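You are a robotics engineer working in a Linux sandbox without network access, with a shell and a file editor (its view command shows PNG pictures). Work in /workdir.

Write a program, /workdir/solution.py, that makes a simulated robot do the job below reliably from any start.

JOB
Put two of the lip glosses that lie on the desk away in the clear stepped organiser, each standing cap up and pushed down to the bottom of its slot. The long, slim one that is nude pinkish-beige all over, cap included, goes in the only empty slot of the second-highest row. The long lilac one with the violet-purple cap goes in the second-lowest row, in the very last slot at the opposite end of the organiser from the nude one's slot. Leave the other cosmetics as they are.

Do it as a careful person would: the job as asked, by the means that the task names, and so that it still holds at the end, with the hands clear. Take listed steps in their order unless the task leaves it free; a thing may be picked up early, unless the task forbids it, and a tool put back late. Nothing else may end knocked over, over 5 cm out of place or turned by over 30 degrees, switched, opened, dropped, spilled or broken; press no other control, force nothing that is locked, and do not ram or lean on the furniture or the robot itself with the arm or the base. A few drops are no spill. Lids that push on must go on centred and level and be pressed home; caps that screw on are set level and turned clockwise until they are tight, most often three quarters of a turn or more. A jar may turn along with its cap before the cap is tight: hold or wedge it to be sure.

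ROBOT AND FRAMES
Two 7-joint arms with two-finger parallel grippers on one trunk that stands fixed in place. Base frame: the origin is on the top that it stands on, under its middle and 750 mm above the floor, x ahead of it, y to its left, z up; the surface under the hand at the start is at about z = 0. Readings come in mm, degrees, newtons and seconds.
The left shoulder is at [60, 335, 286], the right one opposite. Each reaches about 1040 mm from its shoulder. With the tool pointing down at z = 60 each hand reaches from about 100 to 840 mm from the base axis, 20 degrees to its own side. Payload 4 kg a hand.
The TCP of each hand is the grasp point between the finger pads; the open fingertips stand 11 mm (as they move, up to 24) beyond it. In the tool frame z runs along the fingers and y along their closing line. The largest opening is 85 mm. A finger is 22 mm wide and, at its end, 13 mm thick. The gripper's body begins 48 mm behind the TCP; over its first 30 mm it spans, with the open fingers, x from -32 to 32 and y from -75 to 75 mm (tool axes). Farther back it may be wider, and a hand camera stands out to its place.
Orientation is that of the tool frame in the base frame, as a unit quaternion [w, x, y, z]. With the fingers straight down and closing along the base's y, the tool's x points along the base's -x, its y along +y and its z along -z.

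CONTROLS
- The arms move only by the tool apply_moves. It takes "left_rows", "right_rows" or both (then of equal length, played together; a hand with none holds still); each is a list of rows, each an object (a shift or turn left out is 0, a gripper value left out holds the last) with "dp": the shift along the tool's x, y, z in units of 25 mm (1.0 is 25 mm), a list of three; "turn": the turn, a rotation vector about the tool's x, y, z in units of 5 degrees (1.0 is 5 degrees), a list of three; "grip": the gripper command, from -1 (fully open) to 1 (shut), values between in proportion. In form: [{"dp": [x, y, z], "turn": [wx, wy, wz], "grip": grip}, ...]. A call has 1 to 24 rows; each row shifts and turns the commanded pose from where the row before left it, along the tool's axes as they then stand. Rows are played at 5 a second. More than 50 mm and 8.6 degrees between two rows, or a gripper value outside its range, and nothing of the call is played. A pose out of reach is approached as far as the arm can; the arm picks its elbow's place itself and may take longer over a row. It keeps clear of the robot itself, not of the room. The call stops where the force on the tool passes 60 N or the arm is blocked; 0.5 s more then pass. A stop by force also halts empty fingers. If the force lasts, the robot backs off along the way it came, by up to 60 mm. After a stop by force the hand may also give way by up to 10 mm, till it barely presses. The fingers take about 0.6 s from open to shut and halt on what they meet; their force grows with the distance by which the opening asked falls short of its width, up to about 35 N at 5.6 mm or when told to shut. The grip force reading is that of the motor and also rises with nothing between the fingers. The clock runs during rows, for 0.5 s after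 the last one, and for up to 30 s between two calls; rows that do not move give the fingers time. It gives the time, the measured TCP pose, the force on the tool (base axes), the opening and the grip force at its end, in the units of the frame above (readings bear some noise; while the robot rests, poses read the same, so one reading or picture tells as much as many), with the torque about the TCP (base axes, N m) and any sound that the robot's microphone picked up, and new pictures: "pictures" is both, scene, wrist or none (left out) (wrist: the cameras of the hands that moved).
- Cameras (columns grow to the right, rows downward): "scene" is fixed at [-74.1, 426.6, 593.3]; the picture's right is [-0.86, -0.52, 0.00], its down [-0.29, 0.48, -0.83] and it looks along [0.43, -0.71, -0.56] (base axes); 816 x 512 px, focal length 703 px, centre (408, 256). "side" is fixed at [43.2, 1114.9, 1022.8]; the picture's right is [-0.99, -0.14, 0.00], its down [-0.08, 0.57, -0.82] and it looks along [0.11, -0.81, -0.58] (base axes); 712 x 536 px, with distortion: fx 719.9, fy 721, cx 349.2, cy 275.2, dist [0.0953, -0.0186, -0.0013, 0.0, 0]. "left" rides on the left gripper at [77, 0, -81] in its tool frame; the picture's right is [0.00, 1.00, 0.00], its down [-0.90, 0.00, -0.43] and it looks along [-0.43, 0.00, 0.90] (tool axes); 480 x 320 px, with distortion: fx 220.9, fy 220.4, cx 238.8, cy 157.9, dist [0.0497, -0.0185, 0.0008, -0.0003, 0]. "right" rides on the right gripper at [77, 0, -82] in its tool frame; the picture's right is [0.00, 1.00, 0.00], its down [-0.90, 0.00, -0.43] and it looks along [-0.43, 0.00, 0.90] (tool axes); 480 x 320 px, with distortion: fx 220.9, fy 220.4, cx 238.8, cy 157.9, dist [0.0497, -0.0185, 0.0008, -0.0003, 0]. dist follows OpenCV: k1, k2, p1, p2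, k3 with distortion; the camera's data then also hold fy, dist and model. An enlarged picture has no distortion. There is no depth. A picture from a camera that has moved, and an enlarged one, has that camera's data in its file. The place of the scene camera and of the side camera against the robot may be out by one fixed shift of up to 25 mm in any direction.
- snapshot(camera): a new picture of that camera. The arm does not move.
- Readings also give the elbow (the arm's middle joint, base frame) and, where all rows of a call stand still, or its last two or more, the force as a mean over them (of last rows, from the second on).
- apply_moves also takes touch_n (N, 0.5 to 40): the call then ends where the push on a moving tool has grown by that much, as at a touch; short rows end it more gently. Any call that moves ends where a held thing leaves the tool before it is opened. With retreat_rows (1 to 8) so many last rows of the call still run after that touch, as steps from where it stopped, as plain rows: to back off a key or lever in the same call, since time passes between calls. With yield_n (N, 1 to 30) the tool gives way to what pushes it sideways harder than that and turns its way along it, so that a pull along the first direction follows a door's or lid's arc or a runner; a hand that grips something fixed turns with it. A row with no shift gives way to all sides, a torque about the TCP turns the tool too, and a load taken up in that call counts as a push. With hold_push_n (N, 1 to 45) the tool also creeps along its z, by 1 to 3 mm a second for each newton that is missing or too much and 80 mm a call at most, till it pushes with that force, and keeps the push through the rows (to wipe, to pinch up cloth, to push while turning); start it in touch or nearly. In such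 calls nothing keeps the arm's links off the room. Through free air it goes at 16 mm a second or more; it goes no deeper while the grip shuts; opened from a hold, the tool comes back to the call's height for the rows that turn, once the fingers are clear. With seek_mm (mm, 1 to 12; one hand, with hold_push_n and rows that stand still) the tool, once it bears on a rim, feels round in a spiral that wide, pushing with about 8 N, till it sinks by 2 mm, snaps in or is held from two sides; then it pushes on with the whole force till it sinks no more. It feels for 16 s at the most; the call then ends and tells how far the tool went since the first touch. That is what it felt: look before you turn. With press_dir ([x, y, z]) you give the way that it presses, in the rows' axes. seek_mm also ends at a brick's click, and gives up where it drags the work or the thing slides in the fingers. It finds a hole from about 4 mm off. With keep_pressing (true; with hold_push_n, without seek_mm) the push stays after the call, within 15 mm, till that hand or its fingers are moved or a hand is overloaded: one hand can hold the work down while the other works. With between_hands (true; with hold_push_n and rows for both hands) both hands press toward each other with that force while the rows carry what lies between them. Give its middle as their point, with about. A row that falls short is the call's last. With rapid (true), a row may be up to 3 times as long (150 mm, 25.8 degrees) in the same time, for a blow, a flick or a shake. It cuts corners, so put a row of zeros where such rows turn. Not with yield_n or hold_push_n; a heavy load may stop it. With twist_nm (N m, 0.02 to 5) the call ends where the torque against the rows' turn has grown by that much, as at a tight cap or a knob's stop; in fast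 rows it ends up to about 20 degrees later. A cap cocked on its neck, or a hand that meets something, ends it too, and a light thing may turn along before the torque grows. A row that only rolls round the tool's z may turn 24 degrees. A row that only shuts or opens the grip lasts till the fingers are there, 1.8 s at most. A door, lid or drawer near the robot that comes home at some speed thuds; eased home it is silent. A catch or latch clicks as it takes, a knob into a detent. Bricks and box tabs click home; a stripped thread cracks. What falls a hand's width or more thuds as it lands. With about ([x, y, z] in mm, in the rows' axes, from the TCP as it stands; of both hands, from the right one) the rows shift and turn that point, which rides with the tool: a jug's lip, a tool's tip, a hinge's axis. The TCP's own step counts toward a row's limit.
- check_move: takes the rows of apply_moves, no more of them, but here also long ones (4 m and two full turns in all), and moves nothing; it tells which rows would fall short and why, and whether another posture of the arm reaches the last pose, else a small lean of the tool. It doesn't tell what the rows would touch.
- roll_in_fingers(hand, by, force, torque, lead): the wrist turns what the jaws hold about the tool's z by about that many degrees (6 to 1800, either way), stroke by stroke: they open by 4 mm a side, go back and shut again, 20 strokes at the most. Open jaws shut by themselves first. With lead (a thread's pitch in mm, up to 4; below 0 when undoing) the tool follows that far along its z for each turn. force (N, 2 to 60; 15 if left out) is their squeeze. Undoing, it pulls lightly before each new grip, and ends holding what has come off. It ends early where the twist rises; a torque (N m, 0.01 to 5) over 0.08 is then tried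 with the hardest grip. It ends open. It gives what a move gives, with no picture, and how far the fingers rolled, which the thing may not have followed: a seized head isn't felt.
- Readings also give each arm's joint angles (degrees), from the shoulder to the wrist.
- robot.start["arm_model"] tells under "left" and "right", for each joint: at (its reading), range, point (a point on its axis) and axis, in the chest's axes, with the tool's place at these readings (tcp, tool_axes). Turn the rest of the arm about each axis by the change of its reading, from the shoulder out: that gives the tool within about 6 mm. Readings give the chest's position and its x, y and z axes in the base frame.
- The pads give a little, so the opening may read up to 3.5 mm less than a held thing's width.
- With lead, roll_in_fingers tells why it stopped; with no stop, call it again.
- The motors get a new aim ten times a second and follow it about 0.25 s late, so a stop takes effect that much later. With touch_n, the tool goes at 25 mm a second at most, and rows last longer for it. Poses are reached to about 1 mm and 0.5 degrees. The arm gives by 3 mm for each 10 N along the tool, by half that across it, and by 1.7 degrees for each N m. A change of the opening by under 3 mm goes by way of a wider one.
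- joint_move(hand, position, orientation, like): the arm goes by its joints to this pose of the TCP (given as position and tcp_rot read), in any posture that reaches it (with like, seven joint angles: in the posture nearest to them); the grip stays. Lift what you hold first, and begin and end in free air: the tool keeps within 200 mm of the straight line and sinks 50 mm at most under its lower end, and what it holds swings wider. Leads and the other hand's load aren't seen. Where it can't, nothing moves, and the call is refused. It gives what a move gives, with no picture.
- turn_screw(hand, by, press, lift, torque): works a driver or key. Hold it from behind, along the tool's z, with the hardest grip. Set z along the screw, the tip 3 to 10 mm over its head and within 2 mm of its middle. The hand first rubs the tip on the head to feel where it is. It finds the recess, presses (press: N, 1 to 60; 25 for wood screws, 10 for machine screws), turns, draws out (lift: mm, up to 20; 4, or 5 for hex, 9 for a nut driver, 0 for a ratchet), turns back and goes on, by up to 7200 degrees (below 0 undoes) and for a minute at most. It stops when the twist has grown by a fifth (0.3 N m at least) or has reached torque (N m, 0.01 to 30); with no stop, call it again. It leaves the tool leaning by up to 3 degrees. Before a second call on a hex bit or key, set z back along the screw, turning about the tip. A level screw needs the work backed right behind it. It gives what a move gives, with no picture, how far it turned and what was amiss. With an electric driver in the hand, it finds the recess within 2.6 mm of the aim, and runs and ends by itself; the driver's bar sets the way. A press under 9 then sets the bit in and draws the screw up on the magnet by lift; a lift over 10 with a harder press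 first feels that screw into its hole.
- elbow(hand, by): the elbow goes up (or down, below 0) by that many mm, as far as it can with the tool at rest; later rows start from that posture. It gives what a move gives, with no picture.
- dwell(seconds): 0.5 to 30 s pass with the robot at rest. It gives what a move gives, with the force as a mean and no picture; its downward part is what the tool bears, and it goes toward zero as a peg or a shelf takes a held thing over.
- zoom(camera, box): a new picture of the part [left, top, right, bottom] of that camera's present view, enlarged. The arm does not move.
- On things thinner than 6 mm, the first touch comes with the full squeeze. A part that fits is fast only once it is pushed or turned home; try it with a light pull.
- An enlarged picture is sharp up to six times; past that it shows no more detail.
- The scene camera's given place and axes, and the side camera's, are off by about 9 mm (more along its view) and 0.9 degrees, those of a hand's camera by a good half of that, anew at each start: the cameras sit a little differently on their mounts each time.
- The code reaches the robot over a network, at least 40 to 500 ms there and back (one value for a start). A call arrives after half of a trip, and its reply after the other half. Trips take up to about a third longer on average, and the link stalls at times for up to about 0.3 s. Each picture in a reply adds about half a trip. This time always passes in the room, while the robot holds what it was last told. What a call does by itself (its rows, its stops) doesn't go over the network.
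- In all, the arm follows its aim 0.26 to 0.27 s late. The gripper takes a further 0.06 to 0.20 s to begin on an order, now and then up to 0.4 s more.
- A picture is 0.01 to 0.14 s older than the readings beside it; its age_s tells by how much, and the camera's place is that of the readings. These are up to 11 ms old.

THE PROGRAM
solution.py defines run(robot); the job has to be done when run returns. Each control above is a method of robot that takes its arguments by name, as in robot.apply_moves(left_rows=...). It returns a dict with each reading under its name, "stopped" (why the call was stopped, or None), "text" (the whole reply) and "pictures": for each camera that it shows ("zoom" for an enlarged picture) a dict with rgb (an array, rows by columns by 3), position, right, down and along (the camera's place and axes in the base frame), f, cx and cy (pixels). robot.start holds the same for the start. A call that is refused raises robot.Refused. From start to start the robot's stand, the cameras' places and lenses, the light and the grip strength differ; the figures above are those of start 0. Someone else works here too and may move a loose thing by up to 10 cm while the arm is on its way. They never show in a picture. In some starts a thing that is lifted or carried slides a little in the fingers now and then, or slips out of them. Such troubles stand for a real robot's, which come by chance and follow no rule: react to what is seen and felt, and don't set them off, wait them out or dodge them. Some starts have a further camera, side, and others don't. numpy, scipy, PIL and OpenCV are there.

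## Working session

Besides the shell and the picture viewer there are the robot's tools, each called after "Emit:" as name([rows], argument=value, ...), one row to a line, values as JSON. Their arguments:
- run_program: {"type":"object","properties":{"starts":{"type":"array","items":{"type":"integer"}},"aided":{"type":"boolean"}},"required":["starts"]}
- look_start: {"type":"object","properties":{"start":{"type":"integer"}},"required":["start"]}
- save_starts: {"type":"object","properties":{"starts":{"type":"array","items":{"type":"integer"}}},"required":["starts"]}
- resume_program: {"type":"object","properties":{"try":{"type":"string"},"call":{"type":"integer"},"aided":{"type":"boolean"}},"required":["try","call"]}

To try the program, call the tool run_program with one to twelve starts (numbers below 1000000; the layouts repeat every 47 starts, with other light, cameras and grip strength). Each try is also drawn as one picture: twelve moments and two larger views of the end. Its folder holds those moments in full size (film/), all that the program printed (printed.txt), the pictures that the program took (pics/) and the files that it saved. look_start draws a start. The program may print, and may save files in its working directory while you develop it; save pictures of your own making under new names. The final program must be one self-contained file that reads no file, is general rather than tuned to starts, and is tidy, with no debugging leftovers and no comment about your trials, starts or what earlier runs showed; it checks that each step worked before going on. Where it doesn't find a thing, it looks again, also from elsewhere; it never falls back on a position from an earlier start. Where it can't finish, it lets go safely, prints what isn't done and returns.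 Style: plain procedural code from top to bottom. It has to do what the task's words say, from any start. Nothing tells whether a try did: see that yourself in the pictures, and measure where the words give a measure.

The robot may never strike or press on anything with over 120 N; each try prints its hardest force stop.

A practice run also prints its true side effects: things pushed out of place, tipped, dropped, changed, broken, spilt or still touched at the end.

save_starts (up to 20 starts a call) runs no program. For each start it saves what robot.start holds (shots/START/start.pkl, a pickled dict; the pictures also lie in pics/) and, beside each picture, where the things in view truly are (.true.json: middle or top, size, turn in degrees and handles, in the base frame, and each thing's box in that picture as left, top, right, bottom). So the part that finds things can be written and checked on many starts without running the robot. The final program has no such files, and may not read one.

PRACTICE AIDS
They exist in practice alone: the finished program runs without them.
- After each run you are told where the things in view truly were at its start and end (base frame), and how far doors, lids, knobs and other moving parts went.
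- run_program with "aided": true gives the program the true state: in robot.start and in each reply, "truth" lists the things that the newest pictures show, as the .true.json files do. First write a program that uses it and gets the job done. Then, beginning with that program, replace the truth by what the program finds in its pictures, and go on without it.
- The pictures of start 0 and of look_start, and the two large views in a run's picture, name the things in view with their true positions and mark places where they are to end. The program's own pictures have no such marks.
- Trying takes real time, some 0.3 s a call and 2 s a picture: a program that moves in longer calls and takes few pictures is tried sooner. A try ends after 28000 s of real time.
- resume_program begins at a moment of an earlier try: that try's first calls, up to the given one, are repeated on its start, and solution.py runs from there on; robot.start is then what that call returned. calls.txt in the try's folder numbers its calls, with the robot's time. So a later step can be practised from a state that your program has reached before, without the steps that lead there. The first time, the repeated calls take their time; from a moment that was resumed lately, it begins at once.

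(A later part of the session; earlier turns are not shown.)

```bash
cd /workdir && cat dev/p5_plan.py dev/p6_job.py
```

```text
# ---------------------------------------------------------------- choosing grips and places

def clutter(shot, grid):
    """0 to 1 over a level grid: how much the picture looks like a thing rather than bare desk."""
    pixels = project(shot, grid)
    light, tint = sample(shot["light"], pixels), sample(shot["tint"], pixels)
    sharp, soft = (np.hypot(*(gaussian_filter(light, sigma, order=order) for order in ((1, 0), (0, 1))))
                   for sigma in (1.0, 3.75))
    edges = np.clip(((sharp - soft) - 0.015) / 0.03, 0, 1)
    colours = np.clip((np.linalg.norm(tint, axis=2) - 0.13) / 0.1, 0, 1)
    return np.nan_to_num(np.maximum(edges, colours), nan=1.0)


def off_gloss(gloss, foot, axis, points):
    """How far the points are from the gloss's surface."""
    along = np.clip((points - foot) @ axis, 0, gloss["length"])
    return np.linalg.norm(points - foot - along[..., None] * axis, axis=-1) - radius_at(gloss, along)


def raised(shots, grid):
    """0 to 1 over a 0.5 mm grid on the desk: how much two views differ. Flat shadows don't."""
    a, b = (np.dstack([sample(shot["light"], project(shot, grid)), 2 * sample(shot["tint"], project(shot, grid))])
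            for shot in shots)
    difference = gaussian_filter(np.nan_to_num(a - b), (1.5, 1.5, 0))
    shading = np.median(difference, axis=(0, 1))
    for sigma, width in ((50, 0.15), (25, 0.06), (16, 0.04)):
        flat = np.exp(-((difference - shading) ** 2).sum(axis=2, keepdims=True) / width ** 2) + 1e-6
        shading = gaussian_filter(flat * difference, (sigma, sigma, 0)) / gaussian_filter(flat, (sigma, sigma, 0))
    return np.clip((np.linalg.norm(difference - shading, axis=2) - 0.06) / 0.08, 0, 1)


def depth_in_things(shots, grid, gloss, foot, axis):
    """Over a 0.5 mm grid on the desk: how far inside the gloss's neighbours; below 0 outside them."""
    things = (raised(shots, grid) > 0.5) & (off_gloss(gloss, foot * (1, 1, 0), unit(axis * (1, 1, 0)), grid) > 4)
    things = distance_transform_edt(binary_fill_holes(distance_transform_edt(~things) < 4)) > 4
    return (distance_transform_edt(things) - distance_transform_edt(~things)) / 2 - 2.5    # parallax widens them


def room_by_rack(rack, points):
    """Level distance from points to what reaches their height of the organiser and its contents."""
    along, back = in_rack_axes(rack, points)
    front = np.interp(points[..., 2], RIM_Z[:3], (-2 * PITCH, -PITCH, 0))
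    gaps = np.array([np.abs(along) - 3 * PITCH, np.maximum(front - back, back - 2 * PITCH)]) - 1
    room = np.hypot(*np.maximum(gaps, 0)) + np.minimum(gaps.max(axis=0), 0)
    return np.where(points[..., 2] > TALLEST + 10, np.inf, room)


def finger_prints(opening):
    """Points all over both fingertips, in the tool frame."""
    tip = floor_grid((-11, 11.1), (opening / 2, opening / 2 + 13.1), 1.0, TIP).reshape(-1, 3)
    return np.concatenate([tip, tip * (1, -1, 1)])


def hand_outline():
    """Points under the linkage, the body and the camera, with a margin, in the tool frame."""
    return np.concatenate([floor_grid(x, y, 10.0, z).reshape(-1, 3) for x, y, z in (
        ((-20, 21), (-60, 61), -10.0), ((-40, 41), (-80, 81), -45.0), ((40, 111), (-40, 41), -55.0))])


def grip_pose(gloss, foot, axis, station, yaw, aside=0.0):
    """The hand's pose to grip a lying gloss from above, so far from its foot."""
    point = foot + station * axis + aside * level(yaw + 90)
    return np.append(point[:2], TIP + max(point[2] - radius_at(gloss, station), 0) + 1.5), pointing_down(yaw)


def choose_grip(bot, gloss, shots, foot, axis):
    """The hand, station and yaw that grip most of the gloss with the fingers on bare desk."""
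    step, length = 0.5, gloss["length"]
    corner = (foot + length / 2 * axis)[:2] - 100
    grid = floor_grid((corner[0], corner[0] + 200), (corner[1], corner[1] + 200), step, 0.0)
    depth = depth_in_things(shots, grid, gloss, foot, axis)
    outline, choices = hand_outline(), []
    stations = np.concatenate([np.arange(-5, 5), np.arange(5, length - 5, 2), length + np.arange(-4, 6)])
    for station, twist, aside, flip in product(stations, (-4, 0, 4), (-1.8, 0, 1.8), (0, 180)):
        yaw = heading(axis) + twist + flip
        position, axes = grip_pose(gloss, foot, axis, station, yaw, aside)
        hands = [hand for hand in SIDE if in_reach(hand, position, axes)]
        if not hands or room_by_rack(bot.rack, position + outline @ axes.T).min() < 0:
            continue
        tips = position + finger_prints(2 * radius_at(gloss, station) + 6) @ axes.T
        room = room_by_rack(bot.rack, tips).min()
        i, j = np.round((tips[:, :2] - corner) / step).astype(int).T
        gripped = min(station + 11, length - station + 11, 22)
        cost = (12 * (depth[i, j] > 0).mean() + np.interp(depth[i, j].max(), (-4, 0.5, 4), (0, 0.8, 4))
                + 0.2 * max(5 - room, 0) ** 2 + 14 / (gripped - 4) + 0.008 * abs(station - length / 2)
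                + 0.04 * abs(twist) + 0.25 * abs(aside) + 2 * (hands[0] == "right")
                + 0.3 * ((axes[:, 0] @ axis) * (length / 2 - station) > 0)
                + sum(3 * np.exp(-np.sum((position - place)[:2] ** 2) / 25) for place in bot.blocked))
        if room > 0.5:
            choices.append((cost, hands[0], (station, yaw, aside)))
    if not choices:
        raise Setback("the fingers have no room round it")
    return min(choices)[1:]


def choose_spot(bot, hand, gloss, wide, foot, axis):
    """The barest stretch of desk near the organiser where a hand can lay the gloss for the left."""
    step = 2.0
    grid = floor_grid((200, 620), (-450, 600), step, 0.0)
    things = clutter(wide, grid) * (off_gloss(gloss, foot, axis, grid) > 15)
    room = room_by_rack(bot.rack, grid)
    cost = gaussian_filter(np.maximum(things, room < 0), 45 / step) + 0.00015 * room
    for index in np.argsort(cost[::5, ::5], axis=None):
        spot = grid[::5, ::5].reshape(-1, 3)[index]
        ends = [spot + 65 * level(angle) + TIP * UP for angle in range(0, 360, 45)]
        if (330 <= spot[0] <= 430 and room[::5, ::5].flat[index] > 150
                and all(in_reach(user, end, pointing_down(0)) for user in (hand, "left") for end in ends)):
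            return spot
    raise Setback("there is no open desk to lay it on")


def choose_route(bot, hand, gloss, end):
    """Poses that take a held gloss to the end pose past the organiser: straight, by a corner or over it."""
    foot, axis = bot.held[hand]
    line = foot + np.linspace(0, gloss["length"], 13)[:, None] * axis
    points, start = np.concatenate([line, hand_outline()]), pose_of(bot, hand)

    def room(position, axes):
        return room_by_rack(bot.rack, position + points @ axes.T).min()

    def aloft(position, axes):
        return position + max(TALLEST + 25 - (position + points @ axes.T)[:, 2].min(), 0) * UP, axes

    corners = [(np.where(keep, start[0], end[0]), start[1]) for keep in ((1, 0, 1), (0, 1, 1))]
    for route in ([end], [corners[0], end], [corners[1], end]):
        way = [pose for a, b in zip([start] + route, route) for pose in way_between(hand, a, b, 10.0, line[6])]
        if all(room(*pose) >= min(room(*start) - 1, room(*end) - 1, 15) for pose in way) and in_reach(hand, *route[0]):
            return route
    return [aloft(*start), aloft(*end), end]


# ---------------------------------------------------------------- the steps

def middle_in_hand(bot, hand, gloss):
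    return ends_of(gloss, *bot.held[hand]).mean(axis=0)


def carry(bot, hand, gloss, position, axes, touch=None):
    for pose in choose_route(bot, hand, gloss, (position, axes)):
        if move(bot, hand, *pose, 25.0, touch, middle_in_hand(bot, hand, gloss)):
            raise Setback("it met something on its way")


def pick_up(bot, hand, gloss, foot, axis, station, yaw, aside=0.0):
    """Grip a lying gloss from above and lift it over the other lying things."""
    position, axes = grip_pose(gloss, foot, axis, station, yaw, aside)
    radius, known = radius_at(gloss, station), ends_of(gloss, foot, axis)
    park(bot, OTHER[hand])
    travel(bot, hand, position, axes)
    open_to(bot, hand, 2 * radius + 6)
    if move(bot, hand, position + 45 * UP, axes, 25.0, touch=3):
        raise Setback("the hand met something on its way down")
    settle(bot, hand, position + 45 * UP, axes)

    seen = fit_gloss([shoot(bot, hand, known)], gloss, foot, axis,
                     lambda *pose: 5 * (ends_of(gloss, *pose) - known)[:, 2], 7.0)
    if seen[2] < 0.4 or np.linalg.norm(ends_of(gloss, *seen[:2]) - known, axis=1).max() > 5:
        raise Setback("it no longer lies where it was seen")

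    for height in (24, 12, 0):
        touched = move(bot, hand, position + height * UP, axes, 3.0, touch=min(3 + 2 * len(bot.blocked), 9))
        if touched and pose_of(bot, hand)[0][2] > position[2] + radius - 4:
            bot.blocked.append(position)
            raise Setback("a finger came down on something")
    pose = pose_of(bot, hand)
    gripped, held_axis = (vector * (1, 0, 1) for vector in to_tool(pose, foot + station * axis, axis))
    shut_on(bot, hand, radius, (gripped - station * unit(held_axis), unit(held_axis)))
    move(bot, hand, pose[0] + LIFT * UP, axes, 10.0)


def lay_down(bot, hand, gloss):
    """Lay the held gloss on the open spot: cap away from the robot, or aslant if held end on."""
    foot, axis = bot.held[hand]
    laid = turn(level(0), 60) @ pointing_down(-90) if abs(axis[2]) > 0.9 else pointing_down(180 * (axis[0] > 0))
    middle = middle_in_hand(bot, hand, gloss)
    position, axes = pose_of(bot, hand)
    above = bot.spot + (position + axes @ middle)[2] * UP
    for turned in (axes, laid):
        carry(bot, hand, gloss, above - turned @ middle, turned)
    lowest = min((ends_of(gloss, foot, axis) @ laid[2] - gloss["radii"][::2]).min(), -TIP - 1.5)
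    move(bot, hand, np.append((above - laid @ middle)[:2], 0.5 - lowest), laid, 4.0, touch=5)
    open_to(bot, hand, 2 * gloss["radii"][2] + 12)


def end_on_pose(gloss, foot, axis, back):
    """The right hand's pose that has the cap end on between its fingers, or so far short of it."""
    axes = turn_onto(-UP, -axis) @ pointing_down(0)
    return foot + (gloss["length"] - gloss["cap_grip"] + TIP + back) * axis, axes


def take_cap(bot, gloss, foot, axis):
    """Slide the right hand's open fingers over the cap and shut them."""
    for back, step in ((gloss["cap_grip"] + 12, 10.0), (0, 3.0)):
        if move(bot, "right", *end_on_pose(gloss, foot, axis, back), step, touch=2.5):
            raise Setback("the right hand met something before its fingers were round the cap")
        settle(bot, "right", *end_on_pose(gloss, foot, axis, back))
    shut_on(bot, "right", gloss["radii"][2], (np.array([0.0, 0.0, gloss["length"] - gloss["cap_grip"] + TIP]), -UP))


def take_from_desk(bot, gloss):
    """Bring the gloss out to open desk, pick it up by its body, and pass it to the right hand."""
    wide, close, foot, axis = locate(bot, gloss)
    hand, grip = choose_grip(bot, gloss, close, foot, axis)
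    bot.spot = choose_spot(bot, hand, gloss, wide, foot, axis)
    if axis[0] < 0.9 or np.linalg.norm(ends_of(gloss, foot, axis).mean(axis=0) - bot.spot) > 30:
        pick_up(bot, hand, gloss, foot, axis, *grip)
        lay_down(bot, hand, gloss)
        park(bot, "right")
        found = view_lying(bot, gloss, bot.spot, level(0))
        if not found or found[2][0] < 0.7:
            raise Setback("it does not lie where it was laid")
        _, foot, axis = found
    station = gloss["length"] - 65
    pick_up(bot, "left", gloss, foot, axis, station, heading(axis) + 180)

    offer = turn(level(0), -45) @ pointing_down(90)
    carry(bot, "left", gloss, bot.spot + 110 * UP - offer @ middle_in_hand(bot, "left", gloss), offer)
    foot, axis = from_tool(pose_of(bot, "left"), *bot.held["left"])
    travel(bot, "right", *end_on_pose(gloss, foot, axis, 140))
    open_to(bot, "right", 2 * gloss["radii"][2] + 16)
    move(bot, "right", *end_on_pose(gloss, foot, axis, 60), 25.0)
    measure_held(bot, gloss, "left", (station - 30, station + 14))
    take_cap(bot, gloss, *from_tool(pose_of(bot, "left"), *bot.held["left"]))
    open_to(bot, "left", 2 * gloss["radii"][2] + 16)
    position, axes = pose_of(bot, "left")
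    move(bot, "left", position - 120 * axes[:, 2], axes, 20.0)


def take_from_slot(bot, gloss, foot, axis):
    """Draw a gloss that stands badly, or in a wrong slot, out by its cap."""
    travel(bot, "right", *end_on_pose(gloss, foot, axis, 60))
    open_to(bot, "right", 2 * gloss["radii"][2] + 8)
    take_cap(bot, gloss, foot, axis)
    move(bot, "right", *end_on_pose(gloss, foot, axis, (RIM_Z[3] + 10 - foot[2]) / axis[2]), 6.0)


def upright_pose(bot, foot):
    """The right hand's pose that holds its gloss upright with the foot at a point."""
    held_foot, held_axis = bot.held["right"]
    axes = pointing_down(bot.rack[2])
    axes = turn_onto(axes @ held_axis, UP) @ axes
    return foot - axes @ held_foot, axes


def bring_before_slot(bot, gloss, column, height):
    """Carry the gloss upright along the organiser's low rows to the slot's column."""
    along = in_rack_axes(bot.rack, pose_of(bot, "right")[0])[0] / PITCH + COLUMNS / 2
    for place, touch in ((np.clip(along, -2.5, COLUMNS + 2.5), None), (column + 0.5, 3)):
        carry(bot, "right", gloss, *upright_pose(bot, np.append(rim_point(bot.rack, place, 1.0)[:2], height)), touch)
        if not follow_rack(bot, shoot(bot, "right", rack_corners(bot.rack), 20.0)):
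            raise Setback("the organiser is not where it was")
    middle = ends_of(gloss, *from_tool(pose_of(bot, "right"), *bot.held["right"])).mean(axis=0)
    travel(bot, "left", *camera_pose(middle + (0, 215, 180), middle, 90))
    open_to(bot, "left", 85)


def stand_in_slot(bot, gloss, slot):
    """Lower the gloss into its slot until it presses on the bottom, and let go."""
    column, row = slot
    height = RIM_Z[row + 1] + 12
    for _ in range(3):
        bring_before_slot(bot, gloss, column, height)
        measure_held(bot, gloss, "right", (gloss["length"] - gloss["cap_grip"] - 8, gloss["length"]))
        floor = slot_floor(bot.rack, column, row)
        above = upright_pose(bot, np.append(floor[:2], height))
        if move(bot, "right", *above, 5.0, touch=2.5):
            continue
        settle(bot, "right", *above)
        for depth, step in ((RIM_Z[row] - floor[2] - 8, 3.0), (6, 3.0), (-8, 1.0)):
            if move(bot, "right", *upright_pose(bot, floor + depth * UP), step, touch=2.5):
                if from_tool(pose_of(bot, "right"), *bot.held["right"])[0][2] < floor[2] + 8:
                    open_to(bot, "right", 2 * gloss["radii"][2] + 7)
                    return
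                break
        move(bot, "right", *above, 10.0)
    raise Setback("it would not go down into its slot")


def seated(bot, foot, axis, slot):
    """Whether a pose is upright on the bottom of the slot."""
    offset = foot - slot_floor(bot.rack, *slot)
    return np.linalg.norm(offset[:2]) < 11 and offset[2] < 4 and axis[2] > np.cos(np.radians(10))


def let_go(bot, gloss):
    """After a setback: draw back the empty hands and lay down what is still held."""
    if len(bot.held) == 2:
        open_to(bot, "right", 2 * gloss["radii"][2] + 16)
    for hand in SIDE:
        if hand not in bot.held:
            if bot.now[hand + "_gripper_width"] < 6:
                open_to(bot, hand, 2 * gloss["radii"][2] + 6)
            withdraw(bot, hand)
    for hand in list(bot.held):
        park(bot, OTHER[hand])
        lay_down(bot, hand, gloss)


def put_away(bot, gloss, slot):
    """Work on one gloss until it is seen seated in its slot; False if that does not come about."""
    bot.blocked = []
    for attempt in range(ATTEMPTS + 1):
        try:
            let_go(bot, gloss)
            standing = view_standing(bot, gloss, slot) if attempt else view_rack(bot, "left")
            if standing and seated(bot, *standing, slot):
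                return True
            if attempt == ATTEMPTS:
                break
            if standing:
                take_from_slot(bot, gloss, *standing)
            else:
                take_from_desk(bot, gloss)
            stand_in_slot(bot, gloss, slot)
        except Setback as setback:
            print(f"{gloss['name']}: {setback}")
    return False


def run(robot):
    bot = SimpleNamespace(robot=robot, now=robot.start, rack=None, spot=None, blocked=[], held={},
                          mount=dict(left=np.zeros(6), right=np.zeros(6)), grey=dict(left=(0, 0), right=(0, 0)))
    slots = find_slots(bot)
    for gloss, slot in zip((NUDE, LILAC), slots):
        if not put_away(bot, gloss, slot):
            print(f"Not done: the {gloss['name']} is not in its slot.")
    for hand in SIDE:
        park(bot, hand)
```

```bash
cd /workdir && cat dev/lg.sh dev/events.py dev/debug.py dev/show.py; python3 dev/events.py 010_start7 010_start8 010_start9 010_start10 010_start11 010_start12 | cut -c1-220 | head -150
```

```text
#!/bin/bash
# lg.sh RUN [from] [to] : compact log
awk -v a=${2:-0} -v b=${3:-9999} '$1>=a && $1<=b' /workdir/runs/$1/log.txt | sed -E 's/ \| second ro[^#]*//; s/slim nude/N/; s/lilac lip/L/; s/\.0([],])/\1/g; s/ +/ /g; s/\[ /[/g; s/\. / /g; s/\.\]/]/g' | cut -c1-${W:-190}
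import sys,re,numpy as np
def lines(run):
    for l in open(f'/workdir/runs/{run}/log.txt'):
        m=re.match(r' *(\d+) +([\d.]+) +\. (\w) (\d+) \[([^]]*)\] w ([\d.-]+) F \[([^]]*)\] q \[([^]]*)\] # (.*) ## ?(.*)',l)
        if m:
            T={}
            for t in re.finditer(r'(slim nude|lilac lip|second ro) \[([^]]*)\] y([\d.-]+) t([\d.]*)',m[9]): T[t[1][0:2]]=(np.array(t[2].split(','),float),float(t[3]),float(t[4] or 0))
            yield dict(n=int(m[1]),t=float(m[2]),h=m[3],p=np.array(m[5].split(),float),w=float(m[6]),T=T,x=m[10])
        elif 'SETBACK' in l and re.search('! (take_from|stand_in|view_standing)',l) or 'Error' in l and (l:='0 SETBACK'+l): yield dict(msg=l.split('SETBACK')[1].strip()[:60],n=l.split()[0])
f=lambda v:' '.join(f'{x:.0f}' for x in v)
for run in sys.argv[1:]:
    print('==',run); prev={}; last=None; held={}
    for e in lines(run):
        if 'msg' in e: print('   !',e['n'],e['msg']); continue
        h=e['h']; p=prev.get(h); g=None
        for k in ('sl','li'):
            if k in e['T'] and np.linalg.norm(e['T'][k][0]-e['p'])<110 and e['w']<19.5 and abs(e['w']-(13 if k=='sl' else 17))<2.4: g=k
        if p and p['w']>e['w']+3 and g and h not in held and np.linalg.norm(p['p']-e['p'])<4: held[h]=(g,e['t'],e['p'],np.linalg.norm(e['T'][g][0]-e['p']),e['T'][g][2])
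        elif h in held:
            k,t0,p0,d0,tilt0=held[h]
            if k in e['T']:
                c,yaw,tilt=e['T'][k]; d=np.linalg.norm(c-e['p'])
                if e['w']<6 or 'left the tool' in e['x']: print(f"  {e['n']} {h} {k} LOST {e['t']-t0:.1f}s after grip at [{f(p0)}], hand now [{f(e['p'])}], thing [{f(c)}] y{yaw} t{tilt}"); del held[h]
                elif e['w']>p['w']+3: del held[h]
                elif abs(d-d0)>2 or (abs(tilt-tilt0)>2.5 and not (abs(tilt-tilt0)>35)): print(f"  {e['n']} {h} {k} slid {e['t']-t0:.1f}s after grip: dist {d0:.0f}->{d:.0f} tilt {tilt0}->{tilt} hand [{f(e['p'])}] w{e['w']}"); held[h]=(k,t0,p0,d,tilt)
                else: held[h]=(k,t0,p0,d0,tilt if abs(tilt-tilt0)>35 else tilt0)
        elif last:
            for k in e['T']:
                if k in last['T'] and not any(v[0]==k for v in held.values()) and np.linalg.norm(e['T'][k][0]-last['T'][k][0])>5: print(f"  {e['n']} {k} moved [{f(last['T'][k][0])}]->[{f(e['T'][k][0])}] y{e['T'][k][1]} t{e['T'][k][2]} hand {h} [{f(e['p'])}]")
        prev[h]=e; last=e


# ======== development wrapper (not part of the final program)
import pickle as _pk, time as _tm, traceback as _tb
np.set_printoptions(precision=1, suppress=True, linewidth=200)
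_LOG = open('log.txt', 'w'); _S = dict(depth=0, truth=None, t=0, n=0, now=None); _SHOTS = []
def _say(*a): print(f"{_S['n']:3d} {_S['t']:6.1f}", ' ' * _S['depth'], *a, file=_LOG, flush=True)
def _truth():
    t = _S['truth']
    if t is None: return ''
    t = t if isinstance(t, list) else t['things']
    return ' | '.join(f"{x['name'][:9]} {x.get('centre', x.get('top'))} y{x['yaw']} t{x.get('tilt', '')}" for x in t
                      if x['name'] in ('slim nude lip gloss', 'lilac lip gloss', 'second row first slot'))
class _Robot:
    def __init__(s, r): s.r = r; s.start = r.start; s.Refused = r.Refused
    def __getattr__(s, name):
        def f(**k):
            out = getattr(s.r, name)(**k); _S['n'] += 1
            _S['t'] = out.get('time', _S['t']); _S['truth'] = out.get('truth', _S['truth'])
            if name == 'zoom': _SHOTS.append((_S['n'], k, out['pictures']['zoom'], _S['now'], _S['truth']))
            if name == 'apply_moves':
                h = 'left' if 'left_rows' in k else 'right'; _S['now'] = {a: b for a, b in out.items() if a != 'pictures'}
                extra = [l for l in out['text'].split('\n') if not l.startswith(('time', 'left_', 'right_', 'chest', 'truth', 'left joints', 'right joints'))]
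                _say('.', h[0], len(k[h + '_rows']), np.array(out[h + '_position']), 'w', out[h + '_gripper_width'], 'F', np.array(out[h + '_ft_force']),
                     'q', np.array(out[h + '_joint angles']).round().astype(int), '#', _truth(), '##', ' '.join(extra)[:260])
            return out
        return f
def _short(v):
    if isinstance(v, dict): return v.get('name', 'shot')
    if isinstance(v, (tuple, list)): return '(' + ', '.join(_short(x) for x in v[:8]) + ')'
    if isinstance(v, np.ndarray): return (np.array2string(v, precision=3 if np.abs(v).max() <= 1 else 1) if 0 < v.size <= 6 else 'arr')
    if isinstance(v, (float, np.floating)): return f'{v:.2f}'
    return '' if isinstance(v, SimpleNamespace) or callable(v) else str(v)
def _wrap(name):
    g = globals()[name]
    def f(*a, **k):
        t = _tm.process_time(); _S['depth'] += 1
        try: out = g(*a, **k)
        except Setback as e:
            _S['depth'] -= 1; _say('!', name, 'SETBACK', e); raise
        _S['depth'] -= 1
        if name == 'calibrate': _SHOTS.append((-1, dict(a[0].mount), dict(a[0].grey), a[0].rack))
        _say('>', name, '=', _short(out), f'[{_tm.process_time() - t:.1f}s]', *(['rack', _short(a[0].rack), 'mount', _short(a[0].mount['left']), _short(a[0].mount['right']), a[0].grey] if name == 'calibrate' else []),
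             *(['rack', _short(a[0].rack)] if name == 'follow_rack' else []), *([_short(list(a[0].held.values()))] if name in ('measure_held', 'pick_up') else []))
        return out
    globals()[name] = f
for _n in WRAP: 
    if _n in globals(): _wrap(_n)
_run = run
def run(robot):
    _S['truth'] = robot.start.get('truth')
    try: _run(_Robot(robot))
    except Exception: _say(_tb.format_exc()); print(_tb.format_exc()[-600:])
    _pk.dump(_SHOTS, open('shots.pkl', 'wb'))
import sys,pickle,numpy as np
from PIL import Image, ImageDraw
run=sys.argv[1]; ns=[int(a) for a in sys.argv[2:]]
S={s[0]:s for s in pickle.load(open(f'/workdir/runs/{run}/shots.pkl','rb'))}
if not ns: print(list(S)); sys.exit()
c=min(len(ns),3 if len(ns)!=4 else 2); W=Image.new('RGB',(480*c,320*((len(ns)+c-1)//c)))
for i,n in enumerate(ns):
    a=S[n][2]['rgb'].astype(float); a=(a*min(2.5,220/np.percentile(a,98))).clip(0,255).astype(np.uint8)
    im=Image.fromarray(a); ImageDraw.Draw(im).text((3,3),f"{n} {S[n][1]['camera']} f={S[n][2]['f']:.0f}",fill=(255,255,0)); W.paste(im,(i%c*480,i//c*320))
W.save('/workdir/pics/m.png')
== 010_start7
   ! 115 the fingers shut to 0.1 mm
   ! 141 the fingers shut to 11.6 mm
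  168 li moved [261 95 8]->[255 95 8] y-175.0 t89.0 hand l [263 72 39]
   ! 168 the fingers shut to 0.0 mm
   ! 215 it slipped out of the fingers
== 010_start8
   ! 104 the left hand fell short of its aim
   ! 105 the left hand fell short of its aim
   ! 106 the left hand fell short of its aim
   ! 107 the left hand fell short of its aim
   ! 108 the left hand fell short of its aim
   ! 109 the left hand fell short of its aim
   ! 110 the left hand fell short of its aim
   ! 111 the left hand fell short of its aim
   ! 112 the left hand fell short of its aim
   ! 113 the left hand fell short of its aim
   ! 136 the left hand fell short of its aim
   ! 146 the left hand fell short of its aim
   ! 147 the left hand fell short of its aim
   ! 148 the left hand fell short of its aim
   ! 149 the left hand fell short of its aim
   ! 150 the left hand fell short of its aim
   ! 151 the left hand fell short of its aim
   ! 152 the left hand fell short of its aim
   ! 153 the left hand fell short of its aim
   ! 154 the left hand fell short of its aim
== 010_start9
  40 l sl slid 4.5s after grip: dist 47->48 tilt 90.0->94.0 hand [300 220 61] w13.0
  42 l sl slid 9.5s after grip: dist 48->47 tilt 94.0->90.0 hand [299 219 26] w13.0
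   ! 117 the fingers shut to 0.0 mm
   ! 143 the fingers shut to 0.1 mm
  170 li moved [270 -6 8]->[262 -6 8] y-1.0 t89.0 hand l [272 -19 40]
   ! 170 the fingers shut to 0.3 mm
   ! 198 the fingers shut to 0.1 mm
   ! 225 the fingers shut to 0.0 mm
  255 l li LOST 6.1s after grip at [268 -4 33], hand now [301 72 206], thing [286 66 8] y169.0 t89.0
   ! 255 it slipped out of the fingers
  303 l li LOST 1.9s after grip at [344 221 32], hand now [344 221 68], thing [355 224 12] y92.0 t86.0
   ! 303 it slipped out of the fingers
  331 l li LOST 1.9s after grip at [349 223 34], hand now [348 223 68], thing [346 224 8] y93.0 t89.0
   ! 331 it slipped out of the fingers
  361 li moved [346 223 8]->[345 222 41] y95.0 t89.0 hand l [338 222 67]
  362 li moved [345 222 41]->[386 142 15] y165.0 t76.0 hand l [379 247 114]
   ! 362 it slipped out of the fingers
   ! 377 stopped in row 6 (left hand): the arm was blocked (forearm o
== 010_start10
   ! 114 the fingers shut to 0.0 mm
  140 li moved [268 94 8]->[275 94 8] y-5.0 t89.0 hand l [265 73 38]
   ! 140 the fingers shut to 0.1 mm
   ! 168 the fingers shut to 0.0 mm
  218 li moved [377 323 8]->[378 358 8] y-91.0 t89.0 hand l [371 323 49]
   ! 218 it slipped out of the fingers
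  219 li moved [378 358 8]->[378 366 8] y-91.0 t89.0 hand l [371 323 50]
   ! 266 it slipped out of the fingers
== 010_start11
  112 li moved [266 45 8]->[257 46 8] y-21.0 t89.0 hand l [264 17 39]
   ! 112 the fingers shut to 0.0 mm
  160 l li LOST 5.1s after grip at [364 280 33], hand now [372 304 101], thing [422 278 8] y33.0 t89.0
   ! 160 it slipped out of the fingers
  161 li moved [422 278 8]->[442 292 8] y-143.0 t89.0 hand l [372 303 101]
   ! 175 stopped in row 10 (left hand): the arm was blocked (forearm 
   ! 186 stopped in row 10 (left hand): the arm was blocked (forearm 
   ! 197 stopped in row 10 (left hand): the arm was blocked (forearm 
   ! 208 stopped in row 10 (left hand): the arm was blocked (forearm 
   ! 219 stopped in row 10 (left hand): the arm was blocked (forearm 
   ! 230 stopped in row 10 (left hand): the arm was blocked (forearm 
   ! 241 stopped in row 10 (left hand): the arm was blocked (forearm 
   ! 252 stopped in row 10 (left hand): the arm was blocked (forearm 
== 010_start12
  134 li moved [358 230 8]->[358 223 8] y99.0 t89.0 hand l [351 231 48]
   ! 134 it slipped out of the fingers
   ! 181 stopped in row 2 (left hand): the held thing left the tool; 
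  182 li moved [421 187 8]->[420 178 8] y90.0 t89.0 hand l [414 190 40]
  209 l li LOST 2.2s after grip at [428 178 30], hand now [428 179 64], thing [417 179 8] y90.0 t89.0
   ! 209 it slipped out of the fingers
  255 li moved [360 232 8]->[359 225 8] y-94.0 t89.0 hand l [353 234 39]
   ! 255 the fingers shut to 0.0 mm
  302 li moved [422 202 8]->[422 196 8] y79.0 t89.0 hand l [416 204 39]
   ! 302 the fingers shut to 0.0 mm
  350 li moved [350 222 8]->[350 212 8] y87.0 t89.0 hand l [342 222 40]
   ! 350 the fingers shut to 0.0 mm
```

```bash
cd /workdir && W=230 dev/lg.sh 010_start7 92 116; echo; W=230 dev/lg.sh 010_start12 105 136
```

```text
 92 184.6  r 1 [371.3 34.9 208.2] w 85.0 F [0.4 0.7 -0.3] q [24 37 -37 81 15 73 119] # N [400, -30, 58] y180.0 t0 | L [266, 95, 8] y-6.0 t89## 
 93 187.1  r 9 [304.8 -5.2 211.5] w 85.0 F [0.7 0 -0.1] q [26 15 -42 116 31 43 119] # N [400, -30, 58] y180.0 t0 | L [266, 95, 8] y-6.0 t89## 
 95 190.1  r 11 [302 73 210.5] w 85.0 F [-0.2 0.6 -0.1] q [52 30 -27 91 32 68 65] # N [400, -30, 58] y180.0 t0 | L [266, 95, 8] y-6.0 t89## 
 96 190.1 > fit_gloss = ([406 -29.2 15.8], [-0.071 -0.006 0.997], 0.71, 4) [0.1s]
 96 190.1 > view_standing = ([406 -29.2 15.8], [-0.071 -0.006 0.997]) [0.3s]
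 96 190.1 > seated = True [0.0s]
 96 190.1 > put_away = True [5.2s]
 97 195.0  r 14 [389.2 -401.2 301.7] w 85.0 F [-0.4 0.1 -0.4] q [-70 15 -71 101 15 74 176] # N [400, -30, 58] y180.0 t0 | L [266, 95, 8] y-6.0 t89## 
 98 198.0  l 11 [371.7 34.1 210 ] w 85.2 F [-0.2 -0.4 -0.2] q [0 50 -78 90 41 82 99] # N [400, -30, 58] y180.0 t0 | L [266, 95, 8] y-6.0 t89## 
 99 198.0 > follow_rack = True [0.0s] rack [387.5 34.2 0.8]
100 199.9  l 5 [365.9 163.6 302.5] w 85.2 F [1 -0.1 -0.3] q [-23 45 -91 89 32 97 112] # N [400, -30, 58] y180.0 t0 | L [266, 95, 8] y-6.0 t89## 
102 203.6  l 5 [325 123.2 218.2] w 85.2 F [0.8 0.4 0.3] q [-14 60 -85 91 29 93 113] # N [400, -30, 58] y180.0 t0 | L [266, 95, 8] y-6.0 t89## 
104 205.3  l 4 [262.8 96.2 224.1] w 85.2 F [0.5 0.6 0.5] q [-6 45 -85 104 31 83 98] # N [400, -30, 58] y180.0 t0 | L [266, 95, 8] y-6.0 t89## 
105 205.3 > fit_gloss = ([260.7 57.5 25.6], [0.11 0.961 -0.253], 0.86, 4) [0.1s]
105 205.3 > fit_gloss = ([271.9 183.1 16.9], [-0.069 -0.991 -0.117], 1.00, 2) [0.1s]
105 205.3 > view_lying = ((shot, shot), [260.7 57.5 25.6], [0.11 0.961 -0.253]) [0.6s]
105 205.3 > locate = (shot, (shot, shot), [260.7 57.5 25.6], [0.11 0.961 -0.253]) [2.5s]
105 205.3 > choose_grip = (left, (13.00, 83.50, -1.80)) [1.1s]
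105 205.3 > choose_spot = [390 320 0] [0.1s]
106 211.3  l 17 [263.3 70.7 211.3] w 85.2 F [0.1 1.1 1.4] q [4 19 -60 114 20 58 23] # N [400, -30, 58] y180.0 t0 | L [266, 95, 8] y-6.0 t89## 
107 212.7  l 1 [263.4 70.6 211.3] w 20.8 F [0 0.1 0.3] q [4 19 -60 114 20 58 23] # N [400, -30, 58] y180.0 t0 | L [266, 95, 8] y-6.0 t89## 
108 218.6  l 7 [261.9 69.8 85.1] w 20.8 F [-0.4 -0.4 0.2] q [20 32 -44 125 38 37 6] # N [400, -30, 58] y180.0 t0 | L [266, 95, 8] y-6.0 t89## 
109 219.6  l 2 [264.8 69.9 84.9] w 20.8 F [0.5 0.5 -0.1] q [20 32 -44 125 38 36 6] # N [400, -30, 58] y180.0 t0 | L [266, 95, 8] y-6.0 t89## 
110 219.6 > fit_gloss = ([263.1 57 25.6], [0.07 0.965 -0.253], 0.83, 1.46) [0.0s]
111 222.1  l 8 [264.5 69.6 64 ] w 20.8 F [-0.4 0.1 0.3] q [22 35 -40 126 41 34 3] # N [400, -30, 58] y180.0 t0 | L [266, 95, 8] y-6.0 t89## 
112 223.7  l 5 [263.9 69 51.7] w 21.1 F [0.3 0.7 -0.3] q [25 36 -37 127 44 31 0] # N [400, -30, 58] y180.0 t0 | L [266, 95, 8] y-6.0 t89## 
113 225.4  l 5 [264.3 70.7 40 ] w 20.6 F [-0.8 -0.6 -0.6] q [26 37 -35 127 46 29 0] # N [400, -30, 58] y180.0 t0 | L [266, 95, 8] y-6.0 t89## 
114 226.6  l 2 [264.3 70.8 39.8] w 0.1 F [0.6 -0.4 0.3] q [25 38 -36 127 47 30 -2] # N [400, -30, 58] y180.0 t0 | L [266, 95, 8] y-6.0 t89## 
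115 227.8  l 1 [264.2 70.8 39.8] w 20.5 F [0.8 -0.5 0.1] q [25 38 -36 127 47 30 -2] # N [400, -30, 58] y180.0 t0 | L [266, 95, 8] y-6.0 t89## 
115 227.8 ! pick_up SETBACK the fingers shut to 0.1 mm
115 227.8 ! take_from_desk SETBACK the fingers shut to 0.1 mm
116 229.7  l 6 [263.4 70.1 89.6] w 20.5 F [0 -0.2 0.3] q [18 32 -45 124 38 38 6] # N [400, -30, 58] y180.0 t0 | L [266, 95, 8] y-6.0 t89## 

105 223.1  l 7 [267.9 -10.2 74.7] w 22.2 F [0.1 0.3 0.2] q [30 40 -43 113 40 43 -2] # N [401, -129, 58] y-180.0 t0 | L [266, -5, 8] y-6.0 t89## 
106 224.2  l 2 [269.1 -9.4 76.9] w 22.2 F [0.3 0.1 0.2] q [29 39 -43 113 40 43 -2] # N [401, -129, 58] y-180.0 t0 | L [266, -5, 8] y-6.0 t89## 
107 225.4  l 2 [268.2 -8.8 76.8] w 22.2 F [-1.1 -0.9 -0.7] q [29 40 -43 113 39 44 -1] # N [401, -129, 58] y-180.0 t0 | L [266, -5, 8] y-6.0 t89## 
108 225.4 > fit_gloss = ([263.5 -40.6 20.8], [0.073 0.976 -0.207], 1.00, 1.94) [0.0s]
109 228.3  l 9 [266.1 -9.1 56.2] w 22.2 F [0.6 0.4 0.4] q [31 42 -41 114 42 40 -3] # N [401, -129, 58] y-180.0 t0 | L [266, -5, 8] y-6.0 t89## 
110 230.2  l 6 [267.5 -9.8 42.7] w 22.2 F [0.7 -0.3 0.3] q [32 43 -38 115 44 38 -5] # N [401, -129, 58] y-180.0 t0 | L [266, -5, 8] y-6.0 t89## 
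111 231.9  l 5 [266.6 -9.9 31.2] w 22.2 F [0.1 0 -0.6] q [33 44 -37 114 44 37 -6] # N [401, -129, 58] y-180.0 t0 | L [266, -5, 8] y-6.0 t89## 
112 233.7  l 2 [266.7 -9.9 31.3] w 16.3 F [0.4 -0.3 0.1] q [33 44 -37 114 44 37 -6] # N [401, -129, 58] y-180.0 t0 | L [267, -5, 8] y-5.0 t89## 
113 235.4  l 5 [266.9 -10.2 66.4] w 16.3 F [0.4 -1 0 ] q [30 41 -42 113 40 42 -2] # N [401, -129, 58] y-180.0 t0 | L [267, -6, 43] y-5.0 t89## 
113 235.4 > pick_up = None [0.1s] (([31.9 0 10.4], [-0.978 -0 0.208]))
114 237.6  l 7 [264.9 -11 205.4] w 16.3 F [0.1 0.3 -0.3] q [21 28 -55 103 26 62 10] # N [401, -129, 58] y-180.0 t0 | L [265, -6, 182] y-5.0 t89## 
115 240.5  l 11 [370.8 216.7 205.6] w 16.3 F [-0.4 0.6 -0.4] q [-28 21 -62 114 22 58 51] # N [401, -129, 58] y-180.0 t0 | L [371, 221, 182] y-5.0 t89## 
116 242.6  l 7 [367.1 216.4 67.1] w 16.3 F [-0.6 0.3 -0.4] q [-10 35 -42 126 42 34 32] # N [401, -129, 58] y-180.0 t0 | L [367, 221, 44] y-5.0 t89## 
117 246.2  l 14 [355 228.8 65 ] w 16.3 F [0.5 -0.3 0.7] q [-24 45 -63 129 60 46 99] # N [401, -129, 58] y-180.0 t0 | L [360, 229, 42] y-90.0 t89## 
118 248.5  l 8 [354.7 230 39.9] w 16.3 F [0.2 0.9 0.1] q [-21 47 -58 130 66 43 94] # N [401, -129, 58] y-180.0 t0 | L [359, 230, 17] y-90.0 t89## 
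119 249.8  l 1 [354.9 230.1 40 ] w 31.1 F [0 -0.7 -0.8] q [-21 47 -58 130 66 43 94] # N [401, -129, 58] y-180.0 t0 | L [358, 230, 8] y-91.0 t89## 
119 249.8 > lay_down = None [0.1s]
120 251.8  l 6 [354.6 229.7 90.3] w 31.1 F [0.3 -0.1 0 ] q [-27 42 -67 127 55 49 103] # N [401, -129, 58] y-180.0 t0 | L [358, 230, 8] y-91.0 t89## 
121 253.3  l 4 [355.1 229.9 212.2] w 31.1 F [0.1 0.9 0.4] q [-42 33 -87 116 37 67 118] # N [401, -129, 58] y-180.0 t0 | L [358, 230, 8] y-91.0 t89## 
122 257.8  l 19 [352.9 287.9 214.1] w 31.1 F [0 0.4 -0.2] q [-81 38 -85 123 8 48 85] # N [401, -129, 58] y-180.0 t0 | L [358, 230, 8] y-91.0 t89## 
124 259.7  l 4 [387.8 228.2 227.1] w 31.1 F [0.1 0.3 -0.6] q [-48 28 -70 110 10 59 64] # N [401, -129, 58] y-180.0 t0 | L [358, 230, 8] y-91.0 t89## 
125 259.7 > fit_gloss = ([321 231.1 22.9], [0.974 -0.015 -0.225], 0.75, 4) [0.1s]
125 259.7 > fit_gloss = ([447.1 228.3 12 ], [-0.998 0.027 -0.052], 0.92, 2) [0.0s]
125 259.7 > view_lying = ((shot, shot), [321 231.1 22.9], [0.974 -0.015 -0.225]) [0.5s]
126 264.6  l 17 [351.2 230.5 209.8] w 31.1 F [-0.2 0.1 0.7] q [-18 11 -42 118 9 55 -28] # N [401, -129, 58] y-180.0 t0 | L [358, 230, 8] y-91.0 t89## 
127 265.8  l 1 [351.3 230.5 209.8] w 21.9 F [-0.1 -0.5 0.5] q [-18 11 -42 118 9 55 -28] # N [401, -129, 58] y-180.0 t0 | L [358, 230, 8] y-91.0 t89## 
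128 272.0  l 7 [351.1 231.1 77.4] w 21.9 F [-0.2 -0.2 0 ] q [-4 28 -30 129 28 29 -47] # N [401, -129, 58] y-180.0 t0 | L [358, 230, 8] y-91.0 t89## 
129 272.0 > fit_gloss = ([320.4 231.3 22.9], [0.974 -0.013 -0.225], 1.00, 2) [0.0s]
130 274.7  l 8 [351.4 230.5 57 ] w 21.9 F [0 0 -0.1] q [0 30 -25 131 32 25 -51] # N [401, -129, 58] y-180.0 t0 | L [358, 230, 8] y-91.0 t89## 
131 276.4  l 5 [351.1 230.6 45.9] w 21.9 F [0 -0.4 -0.1] q [1 32 -24 131 33 23 -51] # N [401, -129, 58] y-180.0 t0 | L [358, 230, 8] y-91.0 t89## 
132 278.3  l 6 [352.1 230.6 33.5] w 21.9 F [-0.6 0.3 0.1] q [3 34 -21 132 35 20 -53] # N [401, -129, 58] y-180.0 t0 | L [358, 230, 8] y-91.0 t89## 
133 279.6  l 2 [352 229.9 35 ] w 13.9 F [-0.9 0.1 3.7] q [3 34 -21 132 35 20 -53] # N [401, -129, 58] y-180.0 t0 | L [358, 230, 8] y-91.0 t89## 
134 281.0  l 5 [351.4 230.8 47.8] w 0.3 F [-0.6 -0.4 0.1] q [1 32 -24 131 33 23 -51] # N [401, -129, 58] y-180.0 t0 | L [358, 223, 8] y99.0 t89## stopped in row 4 (left hand): the held thing left the tool; the commanded pose is no
134 281.0 ! pick_up SETBACK it slipped out of the fingers
134 281.0 ! take_from_desk SETBACK it slipped out of the fingers
135 282.3  l 1 [351.4 230.9 47.9] w 24.9 F [0 0.5 -0.5] q [1 32 -24 131 33 23 -51] # N [401, -129, 58] y-180.0 t0 | L [358, 223, 8] y99.0 t89## 
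136 284.2  l 6 [350.7 230.7 98.2] w 24.9 F [-0.3 0.5 1.2] q [-6 25 -32 128 24 33 -43] # N [401, -129, 58] y-180.0 t0 | L [358, 223, 8] y99.0 t89## 
```

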